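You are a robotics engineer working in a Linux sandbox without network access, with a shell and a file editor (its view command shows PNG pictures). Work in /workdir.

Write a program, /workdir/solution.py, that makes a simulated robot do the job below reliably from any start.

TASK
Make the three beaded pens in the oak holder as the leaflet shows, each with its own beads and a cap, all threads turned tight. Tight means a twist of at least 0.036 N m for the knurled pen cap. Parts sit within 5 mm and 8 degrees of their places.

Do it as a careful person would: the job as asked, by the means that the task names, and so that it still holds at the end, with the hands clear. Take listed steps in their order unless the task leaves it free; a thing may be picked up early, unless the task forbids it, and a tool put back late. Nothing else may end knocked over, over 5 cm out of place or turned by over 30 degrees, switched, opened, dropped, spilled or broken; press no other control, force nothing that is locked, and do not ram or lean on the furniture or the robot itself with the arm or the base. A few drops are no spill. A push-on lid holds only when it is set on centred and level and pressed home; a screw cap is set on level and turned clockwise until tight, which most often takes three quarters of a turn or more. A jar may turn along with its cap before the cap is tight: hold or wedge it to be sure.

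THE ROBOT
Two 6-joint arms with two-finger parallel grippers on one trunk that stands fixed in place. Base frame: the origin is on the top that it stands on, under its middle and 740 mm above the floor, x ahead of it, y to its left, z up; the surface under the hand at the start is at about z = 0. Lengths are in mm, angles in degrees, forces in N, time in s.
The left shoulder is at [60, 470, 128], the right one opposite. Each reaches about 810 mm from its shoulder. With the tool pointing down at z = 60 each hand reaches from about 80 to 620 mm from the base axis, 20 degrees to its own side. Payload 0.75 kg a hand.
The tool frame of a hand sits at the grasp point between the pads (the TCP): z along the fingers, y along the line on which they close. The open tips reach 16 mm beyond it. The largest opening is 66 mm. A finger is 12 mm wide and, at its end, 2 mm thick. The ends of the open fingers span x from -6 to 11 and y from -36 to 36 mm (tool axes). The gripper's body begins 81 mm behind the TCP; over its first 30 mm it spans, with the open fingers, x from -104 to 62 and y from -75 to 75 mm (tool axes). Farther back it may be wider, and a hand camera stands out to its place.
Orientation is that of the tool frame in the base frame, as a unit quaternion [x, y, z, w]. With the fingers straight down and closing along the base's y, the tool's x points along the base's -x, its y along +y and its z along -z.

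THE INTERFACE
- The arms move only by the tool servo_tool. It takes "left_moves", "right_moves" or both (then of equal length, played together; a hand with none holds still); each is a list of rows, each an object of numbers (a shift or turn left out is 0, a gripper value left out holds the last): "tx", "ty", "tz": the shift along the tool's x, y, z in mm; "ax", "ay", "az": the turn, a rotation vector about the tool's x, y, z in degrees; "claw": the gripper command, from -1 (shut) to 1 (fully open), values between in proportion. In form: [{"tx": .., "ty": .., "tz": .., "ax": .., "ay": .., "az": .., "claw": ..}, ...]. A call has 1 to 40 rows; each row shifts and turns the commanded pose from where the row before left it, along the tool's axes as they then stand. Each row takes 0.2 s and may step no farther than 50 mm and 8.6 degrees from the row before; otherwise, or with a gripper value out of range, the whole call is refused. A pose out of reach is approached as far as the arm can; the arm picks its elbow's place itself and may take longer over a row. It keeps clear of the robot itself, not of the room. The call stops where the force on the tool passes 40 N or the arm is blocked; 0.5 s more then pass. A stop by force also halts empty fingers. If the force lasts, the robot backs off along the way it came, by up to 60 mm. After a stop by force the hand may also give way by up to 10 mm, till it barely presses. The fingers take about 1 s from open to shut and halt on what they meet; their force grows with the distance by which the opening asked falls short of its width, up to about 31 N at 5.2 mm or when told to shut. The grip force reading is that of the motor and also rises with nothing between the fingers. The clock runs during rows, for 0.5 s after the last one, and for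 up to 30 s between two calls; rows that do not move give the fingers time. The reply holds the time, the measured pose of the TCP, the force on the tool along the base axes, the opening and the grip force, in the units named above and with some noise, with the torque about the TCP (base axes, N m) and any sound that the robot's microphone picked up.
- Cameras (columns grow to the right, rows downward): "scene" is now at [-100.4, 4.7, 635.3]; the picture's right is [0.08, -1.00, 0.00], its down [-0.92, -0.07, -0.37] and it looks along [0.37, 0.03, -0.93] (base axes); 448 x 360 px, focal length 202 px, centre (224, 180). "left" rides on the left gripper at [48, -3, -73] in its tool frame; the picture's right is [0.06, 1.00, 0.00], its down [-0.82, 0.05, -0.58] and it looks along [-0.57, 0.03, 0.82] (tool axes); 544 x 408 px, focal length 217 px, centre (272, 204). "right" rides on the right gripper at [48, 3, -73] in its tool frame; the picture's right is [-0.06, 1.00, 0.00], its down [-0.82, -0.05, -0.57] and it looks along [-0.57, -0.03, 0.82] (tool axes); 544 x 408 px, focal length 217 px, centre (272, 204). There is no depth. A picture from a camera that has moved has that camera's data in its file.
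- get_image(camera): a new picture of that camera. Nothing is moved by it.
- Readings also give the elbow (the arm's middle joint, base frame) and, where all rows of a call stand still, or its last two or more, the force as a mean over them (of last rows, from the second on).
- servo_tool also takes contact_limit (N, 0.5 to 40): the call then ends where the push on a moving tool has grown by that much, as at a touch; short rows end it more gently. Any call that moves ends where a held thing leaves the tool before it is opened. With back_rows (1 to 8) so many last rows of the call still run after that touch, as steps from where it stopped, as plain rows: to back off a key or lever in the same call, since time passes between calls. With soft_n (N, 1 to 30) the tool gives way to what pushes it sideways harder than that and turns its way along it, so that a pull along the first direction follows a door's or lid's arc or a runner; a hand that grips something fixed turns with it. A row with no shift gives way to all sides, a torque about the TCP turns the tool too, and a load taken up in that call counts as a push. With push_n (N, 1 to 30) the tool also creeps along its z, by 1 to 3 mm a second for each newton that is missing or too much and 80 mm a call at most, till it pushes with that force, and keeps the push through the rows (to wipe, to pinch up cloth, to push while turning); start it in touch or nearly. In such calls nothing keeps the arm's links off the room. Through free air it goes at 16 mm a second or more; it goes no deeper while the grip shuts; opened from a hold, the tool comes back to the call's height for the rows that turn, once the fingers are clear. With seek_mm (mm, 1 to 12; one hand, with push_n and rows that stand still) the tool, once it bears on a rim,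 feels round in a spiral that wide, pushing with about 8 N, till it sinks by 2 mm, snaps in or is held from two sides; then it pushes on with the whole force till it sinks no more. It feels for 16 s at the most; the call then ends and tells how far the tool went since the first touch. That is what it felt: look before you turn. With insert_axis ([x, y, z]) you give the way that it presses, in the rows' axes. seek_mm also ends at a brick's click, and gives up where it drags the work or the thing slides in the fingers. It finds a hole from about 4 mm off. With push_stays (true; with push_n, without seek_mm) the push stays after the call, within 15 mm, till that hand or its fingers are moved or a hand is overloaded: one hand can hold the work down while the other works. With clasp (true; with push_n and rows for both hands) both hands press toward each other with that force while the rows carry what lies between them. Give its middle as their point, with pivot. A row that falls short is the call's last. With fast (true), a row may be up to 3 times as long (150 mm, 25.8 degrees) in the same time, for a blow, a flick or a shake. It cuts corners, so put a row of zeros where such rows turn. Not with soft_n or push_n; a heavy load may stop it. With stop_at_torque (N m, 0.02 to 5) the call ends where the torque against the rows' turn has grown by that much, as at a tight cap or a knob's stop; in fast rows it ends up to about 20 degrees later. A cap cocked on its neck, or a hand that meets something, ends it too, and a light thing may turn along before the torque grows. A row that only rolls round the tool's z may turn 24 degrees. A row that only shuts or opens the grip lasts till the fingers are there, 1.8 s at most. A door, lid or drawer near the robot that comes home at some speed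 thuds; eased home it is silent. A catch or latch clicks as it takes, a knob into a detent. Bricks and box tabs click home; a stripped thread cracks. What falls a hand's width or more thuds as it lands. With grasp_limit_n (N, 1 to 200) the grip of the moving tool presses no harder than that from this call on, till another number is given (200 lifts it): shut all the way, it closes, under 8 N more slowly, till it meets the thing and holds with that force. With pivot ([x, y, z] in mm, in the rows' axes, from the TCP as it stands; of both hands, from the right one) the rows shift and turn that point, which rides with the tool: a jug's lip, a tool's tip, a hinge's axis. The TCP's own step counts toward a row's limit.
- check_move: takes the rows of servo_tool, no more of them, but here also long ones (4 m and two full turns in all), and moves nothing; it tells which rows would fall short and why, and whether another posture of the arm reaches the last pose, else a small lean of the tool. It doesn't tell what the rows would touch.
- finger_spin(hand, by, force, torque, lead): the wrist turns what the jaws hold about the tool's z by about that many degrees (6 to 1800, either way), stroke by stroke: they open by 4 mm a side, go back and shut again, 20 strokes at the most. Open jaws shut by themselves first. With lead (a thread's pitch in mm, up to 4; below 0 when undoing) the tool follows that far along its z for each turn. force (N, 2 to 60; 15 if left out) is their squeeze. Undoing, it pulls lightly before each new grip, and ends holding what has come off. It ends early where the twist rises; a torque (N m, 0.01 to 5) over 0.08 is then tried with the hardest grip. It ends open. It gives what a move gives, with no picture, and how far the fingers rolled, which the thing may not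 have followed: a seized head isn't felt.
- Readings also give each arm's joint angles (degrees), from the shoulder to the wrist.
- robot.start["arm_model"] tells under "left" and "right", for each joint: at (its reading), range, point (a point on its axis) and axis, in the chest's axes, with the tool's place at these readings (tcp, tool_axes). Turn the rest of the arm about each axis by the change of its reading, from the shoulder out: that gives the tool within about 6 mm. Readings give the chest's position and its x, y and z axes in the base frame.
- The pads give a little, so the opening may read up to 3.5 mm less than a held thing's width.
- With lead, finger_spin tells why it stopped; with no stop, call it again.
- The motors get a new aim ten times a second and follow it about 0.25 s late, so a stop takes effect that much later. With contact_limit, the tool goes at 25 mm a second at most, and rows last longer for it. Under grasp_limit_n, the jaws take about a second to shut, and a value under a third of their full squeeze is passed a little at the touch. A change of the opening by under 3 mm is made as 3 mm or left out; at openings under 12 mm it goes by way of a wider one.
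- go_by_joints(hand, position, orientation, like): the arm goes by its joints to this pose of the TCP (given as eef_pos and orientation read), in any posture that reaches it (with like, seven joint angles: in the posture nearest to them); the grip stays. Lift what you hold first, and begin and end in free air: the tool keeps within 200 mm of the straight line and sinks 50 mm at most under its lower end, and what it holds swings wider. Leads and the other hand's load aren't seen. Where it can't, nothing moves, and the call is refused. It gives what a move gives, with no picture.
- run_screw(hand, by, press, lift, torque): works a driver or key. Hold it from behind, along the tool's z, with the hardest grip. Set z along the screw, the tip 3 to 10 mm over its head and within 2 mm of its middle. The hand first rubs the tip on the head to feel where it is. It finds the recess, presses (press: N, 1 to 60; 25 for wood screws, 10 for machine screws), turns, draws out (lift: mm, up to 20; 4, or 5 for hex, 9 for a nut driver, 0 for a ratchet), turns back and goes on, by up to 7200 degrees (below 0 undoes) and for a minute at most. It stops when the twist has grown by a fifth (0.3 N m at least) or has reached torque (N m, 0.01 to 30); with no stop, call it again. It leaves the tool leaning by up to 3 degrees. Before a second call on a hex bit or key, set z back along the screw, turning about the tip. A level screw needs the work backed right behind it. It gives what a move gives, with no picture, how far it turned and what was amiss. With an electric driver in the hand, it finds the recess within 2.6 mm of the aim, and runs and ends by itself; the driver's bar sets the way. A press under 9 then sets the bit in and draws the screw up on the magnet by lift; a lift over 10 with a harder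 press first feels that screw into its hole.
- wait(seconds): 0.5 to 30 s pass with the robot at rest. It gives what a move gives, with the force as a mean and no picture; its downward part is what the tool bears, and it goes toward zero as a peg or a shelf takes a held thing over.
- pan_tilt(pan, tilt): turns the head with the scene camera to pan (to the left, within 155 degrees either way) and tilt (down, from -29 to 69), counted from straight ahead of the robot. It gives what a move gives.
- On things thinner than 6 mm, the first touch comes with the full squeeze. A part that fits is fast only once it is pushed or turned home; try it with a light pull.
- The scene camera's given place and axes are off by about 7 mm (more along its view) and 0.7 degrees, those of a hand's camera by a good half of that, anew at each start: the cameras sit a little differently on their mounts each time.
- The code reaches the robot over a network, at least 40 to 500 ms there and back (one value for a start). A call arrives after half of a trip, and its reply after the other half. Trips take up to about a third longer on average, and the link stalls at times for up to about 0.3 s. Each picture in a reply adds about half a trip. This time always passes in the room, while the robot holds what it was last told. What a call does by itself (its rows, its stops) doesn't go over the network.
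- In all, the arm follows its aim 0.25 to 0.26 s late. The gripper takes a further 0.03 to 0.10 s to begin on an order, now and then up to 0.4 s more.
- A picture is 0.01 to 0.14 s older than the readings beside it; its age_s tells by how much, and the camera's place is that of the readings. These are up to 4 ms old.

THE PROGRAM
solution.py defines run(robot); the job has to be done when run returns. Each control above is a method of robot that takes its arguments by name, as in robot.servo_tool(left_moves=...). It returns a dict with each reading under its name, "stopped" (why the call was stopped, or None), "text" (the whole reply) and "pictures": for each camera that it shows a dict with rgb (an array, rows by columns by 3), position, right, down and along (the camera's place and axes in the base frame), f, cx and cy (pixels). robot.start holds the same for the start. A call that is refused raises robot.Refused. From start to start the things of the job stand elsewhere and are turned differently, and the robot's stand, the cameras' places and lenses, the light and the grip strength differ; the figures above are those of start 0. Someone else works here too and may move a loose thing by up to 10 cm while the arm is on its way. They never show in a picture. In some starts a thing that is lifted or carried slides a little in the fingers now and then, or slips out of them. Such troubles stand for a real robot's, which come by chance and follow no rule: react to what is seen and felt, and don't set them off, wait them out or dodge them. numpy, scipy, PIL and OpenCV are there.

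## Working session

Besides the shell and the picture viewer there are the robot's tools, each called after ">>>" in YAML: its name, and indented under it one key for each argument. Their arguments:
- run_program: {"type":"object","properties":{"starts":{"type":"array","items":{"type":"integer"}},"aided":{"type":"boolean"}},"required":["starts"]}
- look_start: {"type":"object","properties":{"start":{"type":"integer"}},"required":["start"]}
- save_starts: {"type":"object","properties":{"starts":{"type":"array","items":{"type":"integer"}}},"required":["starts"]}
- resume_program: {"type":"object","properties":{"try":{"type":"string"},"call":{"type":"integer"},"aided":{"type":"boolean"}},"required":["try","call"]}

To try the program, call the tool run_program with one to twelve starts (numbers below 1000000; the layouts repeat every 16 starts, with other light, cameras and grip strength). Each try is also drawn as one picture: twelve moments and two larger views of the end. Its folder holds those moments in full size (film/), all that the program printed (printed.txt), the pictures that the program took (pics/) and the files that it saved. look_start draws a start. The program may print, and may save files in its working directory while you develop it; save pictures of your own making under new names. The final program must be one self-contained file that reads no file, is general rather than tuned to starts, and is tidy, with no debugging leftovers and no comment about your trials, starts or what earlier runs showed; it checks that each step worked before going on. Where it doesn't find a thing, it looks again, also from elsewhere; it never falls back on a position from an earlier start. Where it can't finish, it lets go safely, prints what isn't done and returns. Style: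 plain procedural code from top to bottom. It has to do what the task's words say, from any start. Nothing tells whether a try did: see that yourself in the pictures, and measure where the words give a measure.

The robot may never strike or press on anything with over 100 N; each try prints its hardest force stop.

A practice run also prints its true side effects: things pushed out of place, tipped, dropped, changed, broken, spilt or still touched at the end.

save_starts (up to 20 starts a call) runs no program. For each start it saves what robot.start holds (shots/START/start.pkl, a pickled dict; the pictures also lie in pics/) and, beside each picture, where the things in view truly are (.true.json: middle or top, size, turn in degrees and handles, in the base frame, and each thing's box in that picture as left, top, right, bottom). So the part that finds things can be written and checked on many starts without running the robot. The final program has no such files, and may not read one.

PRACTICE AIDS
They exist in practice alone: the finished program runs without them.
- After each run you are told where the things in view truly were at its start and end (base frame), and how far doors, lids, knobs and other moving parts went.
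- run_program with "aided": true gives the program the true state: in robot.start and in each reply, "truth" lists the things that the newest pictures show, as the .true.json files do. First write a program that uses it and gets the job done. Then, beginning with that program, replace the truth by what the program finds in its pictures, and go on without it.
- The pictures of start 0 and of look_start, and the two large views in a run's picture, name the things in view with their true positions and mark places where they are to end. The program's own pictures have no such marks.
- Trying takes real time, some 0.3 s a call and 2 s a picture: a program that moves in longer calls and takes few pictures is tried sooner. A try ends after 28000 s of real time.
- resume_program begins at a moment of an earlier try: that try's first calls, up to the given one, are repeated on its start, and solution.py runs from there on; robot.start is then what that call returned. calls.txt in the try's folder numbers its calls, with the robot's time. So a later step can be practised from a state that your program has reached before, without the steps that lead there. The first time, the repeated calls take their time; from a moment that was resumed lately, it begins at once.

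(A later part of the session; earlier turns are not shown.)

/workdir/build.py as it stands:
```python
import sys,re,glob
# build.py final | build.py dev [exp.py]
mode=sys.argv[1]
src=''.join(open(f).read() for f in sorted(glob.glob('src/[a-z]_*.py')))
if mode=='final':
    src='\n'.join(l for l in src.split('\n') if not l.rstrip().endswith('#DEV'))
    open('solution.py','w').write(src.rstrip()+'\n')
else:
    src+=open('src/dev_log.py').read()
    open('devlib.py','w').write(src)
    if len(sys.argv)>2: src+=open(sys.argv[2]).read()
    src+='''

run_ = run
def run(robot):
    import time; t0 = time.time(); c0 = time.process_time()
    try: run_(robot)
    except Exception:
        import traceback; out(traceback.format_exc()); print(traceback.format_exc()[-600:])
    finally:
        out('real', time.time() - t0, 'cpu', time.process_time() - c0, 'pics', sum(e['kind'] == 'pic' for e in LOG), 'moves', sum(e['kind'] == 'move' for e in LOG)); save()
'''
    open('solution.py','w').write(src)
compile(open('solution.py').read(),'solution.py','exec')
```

```bash
cd /workdir && python build.py final && wc -l solution.py && sed -n 1,620p solution.py
```

```text
1742 solution.py
"""Make the three beaded pens of the leaflet.

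Both hand cameras are first calibrated on the oak holder, and the table is surveyed. Then the leaflet's steps follow: the pens
go into the holder, the beads go on layer by layer, and one hand turns each cap tight while the other holds the pen. Every
step is checked by a look, and done again after a new survey if it has failed. Lengths are in mm, angles in degrees.
"""

import cv2
import numpy as np
from scipy import ndimage
from scipy.optimize import least_squares
from scipy.spatial.transform import Rotation

# The leaflet's pens from left to right, seen from the holder's red stripe, each with its beads from the bottom up.
DESIGN = dict(pink=('purple', 'white', 'orange'), teal=('yellow', 'red', 'black'), purple=('green', 'pink', 'blue'))


# ---------------------------------------------------------------- geometry

UP = np.array([0., 0, 1])
YAWS = np.arange(0, 360, 10)


class Trouble(Exception):
    """A step did not work."""


class NoWay(Trouble):
    """The hand has no room for a step."""


def carefully(step, *arguments):
    """Do a step. Where it fails, say so and return None."""
    try:
        return step(*arguments)
    except Trouble as trouble:
        print(trouble)


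def turn(vector):
    return Rotation.from_rotvec(vector, degrees=True).as_matrix()


def turn_of(matrix):
    return Rotation.from_matrix(matrix).as_rotvec(degrees=True)


def rot_x(angle):
    c, s = np.cos(np.radians(angle)), np.sin(np.radians(angle))
    return np.array([[1, 0, 0], [0, c, -s], [0, s, c]])


def rot_y(angle):
    c, s = np.cos(np.radians(angle)), np.sin(np.radians(angle))
    return np.array([[c, 0, s], [0, 1, 0], [-s, 0, c]])


def rot_z(angle):
    c, s = np.cos(np.radians(angle)), np.sin(np.radians(angle))
    return np.array([[c, -s, 0], [s, c, 0], [0, 0, 1]])


def level(angle):
    """The level unit vector with this heading."""
    return rot_z(angle)[:, 0]


def norm(v):
    return np.linalg.norm(v, axis=-1)


def unit(v):
    return v / np.maximum(norm(v), 1e-9)[..., None]


def heading(v):
    return np.degrees(np.arctan2(v[1], v[0]))


def wrap(angle):
    return (angle + 180) % 360 - 180


def grid(*ranges):
    """All combinations of the given values, one to a row."""
    return np.stack(np.meshgrid(*ranges, indexing='ij'), -1).reshape(-1, len(ranges)).astype(float)


def grip_axes(yaw, lean=0., roll=0.):
    """Fingers down, the camera's side towards the heading yaw, the tips leaning that way, and all rolled to the side."""
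    return rot_z(yaw) @ rot_x(roll) @ rot_y(-lean) @ np.diag([1., -1, -1])


# ---------------------------------------------------------------- the arms

HANDS = ('left', 'right')
SIDE = {'left': 1, 'right': -1}
SHOULDER = {hand: np.array([60., 470 * SIDE[hand], 128]) for hand in HANDS}
LOWEST = np.array([-150., -95, 24, -160, 15, -166])
HIGHEST = np.array([150., 75, 165, 160, 120, 166])
FRICTION = np.array([.26, .57, .42, .15, .16, .3])  # degrees by which a moving joint trails its aim
LEAST_RUN_UP = np.array([.7, -1.6, -1.2, 0, 0, 0])  # degrees that surely get the arm's joints moving
STATE = {}


def outward(hand, place):
    return heading(place[:2] - SHOULDER[hand][:2])


def forward(hand, q):
    """Pose of the tool at the joint angles q."""
    s = -SIDE[hand]
    axes = rot_z(s * q[0]) @ rot_y(q[1])
    place = SHOULDER[hand] + axes @ [60, 0, 300]
    axes = axes @ rot_y(q[2])
    place = place + axes[:, 2] * 300
    axes = axes @ rot_z(s * q[3]) @ rot_y(q[4]) @ rot_z(s * q[5])
    return place + axes[:, 2] * 200, axes


def inverse(hand, place, axes):
    """Joint angles for a pose of the tool; beyond reach, those of the stretched arm."""
    s = -SIDE[hand]
    wrist = place - axes[:, 2] * 200 - SHOULDER[hand]
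    span, upper, bend = norm(wrist), np.hypot(60, 300), heading([300, 60])
    elbow = np.degrees(np.arccos(np.clip((span ** 2 - upper ** 2 - 300 ** 2) / (600 * upper), -1, 1)))
    lift = np.degrees(np.arccos(np.clip((span ** 2 + upper ** 2 - 300 ** 2) / (2 * upper * span), -1, 1)))
    q1, q2 = heading([wrist[2], norm(wrist[:2])]) - lift - bend, elbow + bend
    m = (rot_z(heading(wrist)) @ rot_y(q1 + q2)).T @ axes
    q3, q4, q5 = heading(m[:, 2]), np.degrees(np.arccos(np.clip(m[2, 2], -1, 1))), heading([-m[2, 0], m[2, 1]])
    return np.array([s * heading(wrist), q1, q2, s * q3, q4, s * q5])


def joints_for(hand, place, axes):
    """The joint readings at which the tool truly has this pose."""
    return inverse(hand, place - STATE[hand]['shift'], axes) - STATE[hand]['zero']


def true_pose(hand, q):
    place, axes = forward(hand, q + STATE[hand]['zero'])
    return place + STATE[hand]['shift'], axes


def leeway(q):
    """Degrees left to the nearest joint limit, or until the elbow stands out too far to the side."""
    elbow = -306 * np.sin(np.radians(q[1] + 11)) * np.sin(np.radians(q[0]))
    return min((q - LOWEST).min(), (HIGHEST - q).min(), (55 - elbow) / 5)


def read_pose(hand):
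    reply = STATE['reply']
    return np.array(reply[hand + '_eef_pos'], float), Rotation.from_quat(reply[hand + '_orientation']).as_matrix()


def read_joints(hand):
    return inverse(hand, *read_pose(hand))


def pose(hand):
    return true_pose(hand, read_joints(hand))


def opening(hand):
    return STATE['reply'][hand + '_opening']


def order(control, **arguments):
    """Call one of the robot's controls, and keep its reply."""
    try:
        STATE['reply'] = getattr(STATE['robot'], control)(**arguments)
    except STATE['robot'].Refused as refusal:
        raise Trouble('%s was refused: %s' % (control, refusal))
    return STATE['reply']


def reset_aim(hand, aim):
    """Give the arm a known aim, from which later rows count."""
    place, axes = forward(hand, aim)
    order('go_by_joints', hand=hand, position=place.tolist(), orientation=Rotation.from_matrix(axes).as_quat().tolist(),
          like=list(STATE['reply'][hand + '_joint angles']))
    STATE[hand]['aim'] = aim


def follow(hand, aims, width=None):
    """Send the arm's aim along a list of joint angles. The robot takes rows in tenths, so they are added up as such."""
    rows, (place, axes) = [], forward(hand, STATE[hand]['aim'])
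    for next_place, next_axes in (forward(hand, q) for q in aims):
        for parts in range(int(max(norm(next_place - place) / 48, norm(turn_of(axes.T @ next_axes)) / 8.3)) + 1, 0, -1):
            step = (np.r_[axes.T @ (next_place - place), turn_of(axes.T @ next_axes)] / parts).round(1)
            rows.append(dict(zip(('tx', 'ty', 'tz', 'ax', 'ay', 'az'), step.tolist())))
            place, axes = place + axes @ step[:3], axes @ turn(step[3:])
    if width is not None:
        rows[0]['claw'] = float(np.clip(width / 33 - 1, -1, 1))
    for first in range(0, len(rows), 40):
        reply = order('servo_tool', **{hand + '_moves': rows[first:first + 40]})
        if reply['stopped'] or 'out of reach' in reply['text']:
            STATE[hand]['aim'] = read_joints(hand)
            reset_aim(hand, read_joints(hand) + sag(hand, read_joints(hand)))
            raise Trouble('the %s arm was stopped: %s' % (hand, reply['stopped'] or 'out of reach'))
    STATE[hand]['aim'] = inverse(hand, place, axes)


def sag(hand, q):
    """By how much the aim has to lead the joints to carry the arm's weight."""
    return STATE[hand]['sag'] - [0, np.sin(np.radians(q[1] + 11)), 0, 0, 0, 0]


def drive(hand, path, width=None):
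    """Move the joints along a path. The aim leads them by what weight and friction take."""
    aims, way, last = [], np.zeros(6), read_joints(hand)
    for q in path:
        way, last = np.clip(way + (q - last) / .2, -1, 1), q
        aims.append(q + sag(hand, q) + FRICTION * way)
    follow(hand, aims, width)


def set_jaws(hand, width):
    """Open or shut the fingers with the arm at rest."""
    drive(hand, [read_joints(hand)] * 4, width)


def arrive(hand, goal, run_up, tolerance, rounds=1):
    """Come to joint angles precisely: always by the same run-up, the aim leading by what the joints mostly trailed."""
    run_up = np.where(np.abs(run_up) < np.abs(LEAST_RUN_UP), LEAST_RUN_UP, run_up)
    trail = FRICTION * np.clip(run_up / .4, -1, 1)
    aim, leads, held_up = goal + sag(hand, goal) - trail, [], 0
    for count in range(1, 17):
        top = aim + run_up + trail
        back = STATE[hand]['aim'] if leads else top
        follow(hand, [(back + top) / 2, top, top] + [top + (aim - top) * t for t in (.35, .7, 1)])
        leads.append(aim - read_joints(hand))
        aim, miss = goal + np.median(leads[-8:], 0), pose(hand)[0] - true_pose(hand, goal)[0]
        held_up = held_up + 1 if miss[2] > 3.5 else 0
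        close = norm(miss[:2]) < tolerance * (1 + count / 10) and abs(miss[2]) < min(1 + count / 2, 3)
        if close and count >= rounds or held_up > 4:
            break
    if norm(miss) > 3.5:
        raise NoWay('the %s hand does not get to its place' % hand)
    return aim


def straight(hand, start, end, step):
    """Joint angles along the straight way of the tool between two sets of joint angles."""
    (p0, r0), (p1, r1) = forward(hand, start), forward(hand, end)
    swing = turn_of(r0.T @ r1)
    count = int(max(norm(p1 - p0) / step, norm(swing) / 7)) + 1
    return [inverse(hand, p0 + (p1 - p0) * t, r0 @ turn(swing * t)) for t in np.arange(1, count + 1) / count]


def by_joints(hand, start, end, bow=0):
    """Joint angles along the way on which all joints turn evenly, with a soft start and end. The waist may bow out on it."""
    def at(t):
        return start + (end - start) * t - [bow * np.sin(np.pi * t), 0, 0, 0, 0, 0]
    poses = [forward(hand, at(t)) for t in np.linspace(0, 1, 9)]
    pace = max(max(norm(b[0] - a[0]) / 28, norm(turn_of(a[1].T @ b[1])) / 5.6) for a, b in zip(poses, poses[1:]))
    return [at(t - np.sin(2 * np.pi * t) / (5 * np.pi)) for t in np.linspace(0, 1, int(8 * pace) + 3)[1:]]


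def upward(hand, q, height):
    """Joint angles from q up to a height: straight, or where the joints don't allow that, by one joint alone."""
    path = [q]
    for _ in range(25):
        place, axes = true_pose(hand, path[-1])
        step = min(20, height - place[2])
        if step < 1:
            break
        turned = np.degrees(step / max(norm(place[:2] - SHOULDER[hand][:2]), 300)) * np.eye(6)
        options = [joints_for(hand, place + step * UP, axes), path[-1] - turned[1], path[-1] - 2 * turned[2]]
        options = [q for q in options if leeway(q) > min(0, leeway(path[-1])) - .01 and np.abs(q - path[-1]).max() < 15]
        path += options[:1]
    return path


def begin(robot):
    """Start from a known aim of both arms, with nothing measured yet."""
    STATE.update(robot=robot, reply=robot.start, blocks={}, parts={}, failed=[], done={}, busy=None,
                 strokes={colour: [] for colour in DESIGN}, chance=np.random.default_rng(0))
    for hand in HANDS:
        STATE[hand] = dict(zero=np.zeros(6), shift=np.zeros(3), sag=np.array([0, -.2, -.4, 0, -.2, 0]),
                           load=np.zeros((0, 3)), origin=None)
    for hand in HANDS:
        place, axes = read_pose(hand)
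        reset_aim(hand, inverse(hand, place + 20 * UP, axes))


# ---------------------------------------------------------------- keeping clear

BODY = np.r_[grid(np.linspace(-30, 25, 4), np.linspace(-75, 75, 11), [-81, -111]),
             grid([45, 62], [-12, 12], [-74, -92]),
             grid([-55, -70, -86], [-30, -10, 10, 30], [-95]), grid([-104], [-30, -10, 10, 30], [-112, -131, -150]),
             grid([-80, -45, 35], [-35, 0, 35], [-140, -170]), grid([-45, 45], [-45, 0, 45], [-200])]
LEAFLET = 470  # it leans back from somewhere beyond this line
BOARDS = ('left board', 'right board')
FLOORS = BOARDS + ('pen block', 'holder')


def outline(hand, width):
    """Points all over a hand and what it holds, in the tool's frame."""
    back, across, outer, side = grid([0, 8, 16, 26, 36, 48, 64, 80], [0, .5, 1], [0, 1], [-1, 1]).T
    x = -1 - .35 * back + across * (9.7 + .7 * back)
    y = width / 2 + outer * (2 + .4 * np.minimum(back, 50))
    return np.r_[np.c_[x, y * side, 16 - back], BODY, STATE[hand]['load']]


def block(name, place, top, radius=0., half=(0., 0.), yaw=0.):
    """Note an upright box with rounded corners as being in the way."""
    STATE['blocks'][name] = (place[0], place[1], np.radians(yaw), half[0], half[1], radius, top)


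def note_hand(hand, q):
    """Note a hand as being in the way of the other one."""
    place, axes = true_pose(hand, q)
    for k, point in enumerate(place + outline(hand, 10)[::2] @ axes.T):
        block(('hand', k), point, point[2], 10)


def unnote_hand():
    STATE['blocks'] = {name: box for name, box in STATE['blocks'].items() if name[0] != 'hand'}


def gaps(points, names):
    """The distance of each point from each of some noted boxes."""
    x, y, z = points.T[:, :, None]
    bx, by, yaw, length, breadth, radius, top = np.array([STATE['blocks'][name] for name in names]).T
    along = np.abs((x - bx) * np.cos(yaw) + (y - by) * np.sin(yaw)) - length
    across = np.abs((y - by) * np.cos(yaw) - (x - bx) * np.sin(yaw)) - breadth
    beside = np.hypot(np.maximum(along, 0), np.maximum(across, 0)) + np.minimum(np.maximum(along, across), 0) - radius
    return np.maximum(beside, z - top)


def floor(place):
    """The height and the name of what a part at a place lies on."""
    floors = [(box[-1], name) for name, box in STATE['blocks'].items() if name in FLOORS and box[-1] < place[2] + 8]
    return max([(top, name) for top, name in floors if gaps(place[None] * [1, 1, 0], [name]).min() < 6] + [(0, 'table')])


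def clearances(hand, path, width, spare=()):
    """How near the hand comes, on a path of joint angles, to each noted box, the table, the walls and the leaflet."""
    shape = outline(hand, width)
    points = np.array([place + shape @ axes.T for place, axes in (true_pose(hand, q) for q in path)])
    x, y, z = points.transpose(2, 0, 1)
    room = [z[:, shape[:, 2] < -25].min() - 8, 590 - np.abs(y).max(), (LEAFLET + z / 2 - x).min()]
    return np.r_[gaps(points.reshape(-1, 3), [name for name in STATE['blocks'] if name not in spare]).min(0), room]


def travel(hand, goal, width=None, spare=()):
    """Go to the joint angles goal: up as far as need be, across, and down."""
    start, jaws = read_joints(hand), max(opening(hand), width or 0)
    wanted = np.minimum(clearances(hand, [start, goal], jaws, spare), 18) - 2
    far = norm(forward(hand, goal)[0] - forward(hand, start)[0]) > 60 or np.abs(goal - start).max() > 20
    routes = []
    for bow, height in grid([0, 12, 25, 40], [0, 60, 110, 180, 215, 250, 290]):
        up, down = upward(hand, start, height), upward(hand, goal, height)[::-1]
        across = by_joints(hand, up[-1], down[0], bow)
        lowest = min(true_pose(hand, q)[0][2] for q in across)
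        route = up[1:] + across + down[1:]
        room = (clearances(hand, route, jaws, spare) - wanted).min()
        routes.append((min(room, lowest - 52 * far, 0), -len(routes), route))
        if routes[-1][0] == 0:
            break
    drive(hand, max(routes)[2], width)
    if (np.abs(goal - read_joints(hand)) > [1, 2, 3, 2, 2, 2]).any():
        reset_aim(hand, STATE[hand]['aim'])
    STATE[hand]['sag'] = STATE[hand]['sag'] + np.clip(goal - read_joints(hand), -.5, .5) / 3


def viewpoint(hand, target, axes, spot):
    """Joint angles at which the target is at a given spot of the tool's frame."""
    return joints_for(hand, target - axes @ spot, axes)


def any_yaw(lean, roll=0.):
    """Options of the hand's axes all round, with no drawback."""
    return [(0, grip_axes(yaw, lean, roll)) for yaw in YAWS]


def choose(hand, target, spots, options, width, spare=(), least=1):
    """Of (drawback, axes) options, the best axes with which the target can be at each of some spots of the tool's frame."""
    best, chosen, now = -np.inf, None, read_joints(hand)
    for drawback, axes in options:
        postures = [viewpoint(hand, target, axes, spot) for spot in spots]
        slack = min(map(leeway, postures))
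        if slack > 2.5 and np.ptp(postures, axis=0).max() < 60:
            *gap, leaflet = clearances(hand, postures, width, spare)
            room = min(*gap, leaflet + max(0, target[0] + 25 - LEAFLET - target[2] / 2))
            score = min(room, 16) + min(leaflet, 0) / 3 + min(slack, 15) / 3 - np.abs(postures[0] - now).max() / 100
            score += STATE['chance'].random() - drawback
            if room > least and score > best:
                best, chosen = score, axes
    if chosen is None:
        raise NoWay('the %s hand has no way to %s' % (hand, np.round(target)))
    return chosen


def park(hand, width=None):
    """Bring a hand out of the other's way, high in front of its shoulder."""
    travel(hand, joints_for(hand, SHOULDER[hand] + [270, -35 * SIDE[hand], 140], grip_axes(180)), width)
    if STATE['busy'] == hand:
        STATE['busy'] = None


def use(hand):
    """Make way for a hand, and rid its aim of any drift."""
    if STATE['busy'] not in (None, hand):
        park(STATE['busy'])
    carefully(reset_aim, hand, STATE[hand]['aim'])
    STATE['busy'] = hand
    return hand


# ---------------------------------------------------------------- pictures

def mount(side):
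    """Nominal place and axes (right, down, along) of a hand's camera in the tool's frame."""
    axes = [[.059 * side, -.8168, -.5738], [.9983, .0484 * side, .034 * side], [0, -.575, .8182]]
    return np.array([47.75, -2.9 * side, -73.4]), Rotation.from_matrix(axes).as_matrix()


MOUNT = {hand: mount(SIDE[hand]) for hand in HANDS}
TIP_FAR, TIP_NEAR = np.array([-1.08, -.07, 15.1]), np.array([8.63, .38, 16.64])  # corners of a finger's end
EDGE_FAR, EDGE_NEAR = np.array([-.373, .106, -1]), np.array([.188, .476, -1])  # its edges from there on


def take(camera):
    """A new picture, with the camera's pose as the robot gives it."""
    reply = STATE['robot'].get_image(camera=camera)
    return as_view(camera, reply['pictures'][camera])


def as_view(camera, picture):
    """A picture in the form used here. That of a hand's camera also holds the hand's last readings."""
    axes = Rotation.from_matrix(np.transpose([picture['right'], picture['down'], picture['along']])).as_matrix()
    view = dict(image=picture['rgb'].astype(np.float32), place=np.array(picture['position'], float), axes=axes,
                focus=picture['f'], centre=np.array([picture['cx'], picture['cy']]) - .5)
    if camera in HANDS:
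        view.update(hand=camera, reading=read_pose(camera), opening=opening(camera))
    return view


def fit_given_place(views):
    """The offsets, in the base frame and in the tool's, at which a camera's given place lies from the tool's reading."""
    rows = np.concatenate([np.c_[np.eye(3), view['reading'][1]] for view in views])
    offsets = np.concatenate([view['place'] - view['reading'][0] for view in views])
    nominal = np.r_[0, 0, 0, MOUNT[views[0]['hand']][0]]
    return least_squares(lambda given: rows @ given - offsets, nominal, loss='soft_l1', f_scale=.3).x


def placed(view):
    """The view with the pose that its camera truly had. Its given pose tells what the joints read at that moment."""
    hand, arm = view['hand'], STATE[view['hand']]
    axes = view['axes'] @ MOUNT[hand][1].T
    place, axes = true_pose(hand, inverse(hand, view['place'] - np.c_[np.eye(3), axes] @ arm['given'], axes))
    return dict(view, place=place + axes @ arm['eye'], axes=axes @ arm['eye_axes'])


def in_tool(view):
    """The view with its camera's pose in the tool's frame."""
    return dict(view, place=STATE[view['hand']]['eye'], axes=STATE[view['hand']]['eye_axes'])


def project(view, points):
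    local = (points - view['place']) @ view['axes']
    return local[..., :2] / np.maximum(local[..., 2:], 1) * view['focus'] + view['centre']


def ray(view, pixels):
    flat = (np.asarray(pixels, float) - view['centre']) / view['focus']
    return unit(np.concatenate([flat, np.ones_like(flat[..., :1])], -1) @ view['axes'].T)


def at_height(view, pixels, height):
    way = ray(view, pixels)
    return view['place'] + way * (height - view['place'][2]) / np.minimum(way[..., 2:], -.05)


def sample(image, pixels):
    """The picture's values at any array of pixels; zero outside."""
    flat = pixels.reshape(-1, 2).astype(np.float32)
    padded = np.zeros((-len(flat) % 1000 + len(flat), 2), np.float32)
    padded[:len(flat)] = flat
    values = cv2.remap(image, padded.reshape(-1, 1000, 2), None, cv2.INTER_LINEAR)
    return values.reshape(len(padded), -1)[:len(flat)].reshape(pixels.shape[:-1] + image.shape[2:])


def unhidden(view):
    """One where the picture is clear of the fingers and of its own border, else zero."""
    free = np.zeros(view['image'].shape[:2], np.float32)
    free[3:-3, 3:-3] = 1
    if 'hand' in view:
        knee = TIP_NEAR + 44 * EDGE_NEAR
        finger = np.array([TIP_FAR + 80 * EDGE_FAR, TIP_FAR, TIP_NEAR, knee, knee + [7, 45, -6], [-31, 90, -65]])
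        for side in (-1, 1):
            corners = project(in_tool(view), (finger + [0, view['opening'] / 2, 0]) * [1, side, 1]).round().astype(np.int32)
            cv2.fillPoly(free, [corners], 0)
            cv2.polylines(free, [corners], True, 0, 5)
    return free


def whitest(images):
    """The colour that the white table has in these pictures."""
    pixels = np.concatenate([image[::4, ::4].reshape(-1, 3) for image in images])
    pixels = pixels[pixels.max(1) < 252]
    return np.median(pixels[pixels.min(1) > np.percentile(pixels.min(1), 75)], 0)


def look(hand):
    """A new picture of a calibrated hand camera, in which white is one."""
    view = placed(take(hand))
    return dict(view, image=view['image'] / STATE[hand]['white'], free=unhidden(view))


def look_at(hand, target, axes, spot, width=None):
    """A picture with the target at a given spot of the tool's frame."""
    travel(hand, viewpoint(hand, target, axes, spot), width)
    return look(hand)


def look_around(hand, target, choices, options, width, least=1):
    """Pictures with the target at each of some spots of the tool's frame: the first choice of spots that there is room for."""
    for spots in choices:
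        try:
            axes = choose(hand, target, spots, options, width, least=least)
        except NoWay:
            continue
        return [look_at(hand, target, axes, spot, width) for spot in spots]
    raise NoWay('the %s hand gets no view of %s' % (hand, np.round(target)))


def edge(start, end, inside, count):
    """Points along a straight edge, with its direction and a point on the inner side."""
    start, end = np.array(start, float), np.array(end, float)
    points = start + np.linspace(.06, .94, count)[:, None] * (end - start)
    return np.stack([points, np.tile(unit(end - start), (count, 1)), np.tile(inside, (count, 1))])


def find_edges(view, values, edges, reach):
    """Where the values fall off outward near a model's edges: model points, pixels found and their normals."""
    points, ways, insides = edges
    pixels = project(view, points)
    along = unit(project(view, points + ways / 10) - pixels)
    normals = along[:, ::-1] * [1, -1]
    normals *= np.sign(((pixels - project(view, insides)) * normals).sum(1))[:, None]
    steps = np.arange(-reach - 1.5, reach + 1.6, .5)
    lines = pixels[:, None] + steps[:, None] * normals[:, None]
    profile = np.mean([sample(values, lines + k * along[:, None]) for k in (-.7, 0, .7)], 0)
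    fall, steps = profile[:, :-4] - profile[:, 4:], steps[2:-2]
    best = np.argmax(fall[:, 1:-1] * np.exp(-.5 * (steps[1:-1] / reach) ** 2), 1) + 1
    before, peak, after = (fall[np.arange(len(best)), best + k] for k in (-1, 0, 1))
    shift = steps[best] + np.clip((before - after) / np.minimum(before - 2 * peak + after, -1e-6), -2, 2) / 4
    found = pixels + shift[:, None] * normals
    good = (peak > .15) & (sample(view['free'], pixels) > .99) & (sample(view['free'], found) > .99)
    return points[good], found[good], normals[good]


def misfit(view, points, found, normals):
    return ((project(view, points) - found) * normals).sum(1)


# ---------------------------------------------------------------- the holder

HALF_LENGTH, HALF_WIDTH, HOLDER_TOP, PITCH, HOLE = 95, 35, 45, 60, 6.7
STRIPE_END, STRIPE_FRONT, STRIPE_BACK = 80, -31, -25


def tints(view):
    """How much each pixel looks like the holder's wood, its red stripe and its dark holes."""
    red, green, blue = view['image'].transpose(2, 0, 1)
    return [(red - blue) / .35, (red - 2 * green + blue) / .5, -red / .4]


def from_holder(view, holder):
    """The view with its camera's pose in the frame of a holder at (x, y, yaw)."""
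    back = rot_z(-holder[2])
    return dict(view, place=back @ (view['place'] - [holder[0], holder[1], 0]), axes=back @ view['axes'])


def holder_edges(eye):
    """The holder's outline as seen from a place in its own frame, the edges of its stripe and those of its holes."""
    corners = np.array([[-1, -1], [1, -1], [1, 1], [-1, 1]]) * [HALF_LENGTH, HALF_WIDTH]
    facing = [(eye[:2] - corner) @ level(90 * k - 90)[:2] > 0 for k, corner in enumerate(corners)]
    wood, middle = [], [0, 0, HOLDER_TOP / 2]
    for k, corner in enumerate(corners):
        height = 0 if facing[k] else HOLDER_TOP
        wood.append(edge([*corner, height], [*corners[k - 3], height], middle, 8 if k % 2 else 16))
        if facing[k] != facing[k - 1]:
            wood.append(edge([*corner, 0], [*corner, HOLDER_TOP], middle, 5))
    top, line = HOLDER_TOP, (STRIPE_FRONT + STRIPE_BACK) / 2
    stripe = [edge([-STRIPE_END, y, top], [STRIPE_END, y, top], [0, line, top], 12) for y in (STRIPE_FRONT, STRIPE_BACK)]
    stripe += [edge([x, line - 1, top], [x, line + 1, top], [0, line, top], 2) for x in (-STRIPE_END, STRIPE_END)]
    ring = np.array([level(angle) for angle in range(0, 360, 30)])
    holes = [np.stack([[x, 0, top] + HOLE * ring, np.cross(UP, ring), [x, 0, top] + 0 * ring]) for x in (-PITCH, 0, PITCH)]
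    return [np.concatenate(edges, 1) for edges in (wood, stripe, holes)]


def spot_holder(view, near, span, yaws):
    """The rough pose (x, y, yaw) of the holder within span of a place."""
    steps = np.arange(-span - 120, span + 121, 3)
    ground = grid(near[0] + steps, near[1] + steps, [0]).reshape(len(steps), len(steps), 3)
    red, _, blue = cv2.blur(view['image'], (3, 3)).transpose(2, 0, 1)
    wood = np.clip(((red - blue) / (red + blue + .1) - .16) / .08, -1, 1) * view['free']
    wood = np.minimum(*(sample(wood, project(view, ground + height * UP)) for height in (4, HOLDER_TOP - 2)))
    patch, found = grid(np.arange(-120, 121, 3), np.arange(-120, 121, 3), [0]), []
    for yaw in yaws:
        beyond = (np.abs(patch @ rot_z(yaw))[:, :2] - [HALF_LENGTH, HALF_WIDTH]).max(1).reshape(81, 81)
        template = (np.where(beyond < 0, 1, -1. * (beyond < 14)) / (beyond < 0).sum()).astype(np.float32)
        scores = cv2.matchTemplate(wood, template, cv2.TM_CCORR)
        row, column = np.unravel_index(scores.argmax(), scores.shape)
        found.append((scores.max(), *ground[row + 40, column + 40, :2], yaw))
    return np.array(max(found)[1:])


def stripe_side(views, holder):
    """The holder's pose, turned by half a turn if its stripe is on the other side."""
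    def redness(trial):
        band = grid(np.arange(-60, 61, 5), np.arange(-36, -19), [HOLDER_TOP])
        return sum(sample(tints(view)[1] * view['free'], project(from_holder(view, trial), band)).reshape(25, -1).max(1).sum()
                   for view in views)
    return max((holder, holder + [0, 0, 180]), key=redness)
```

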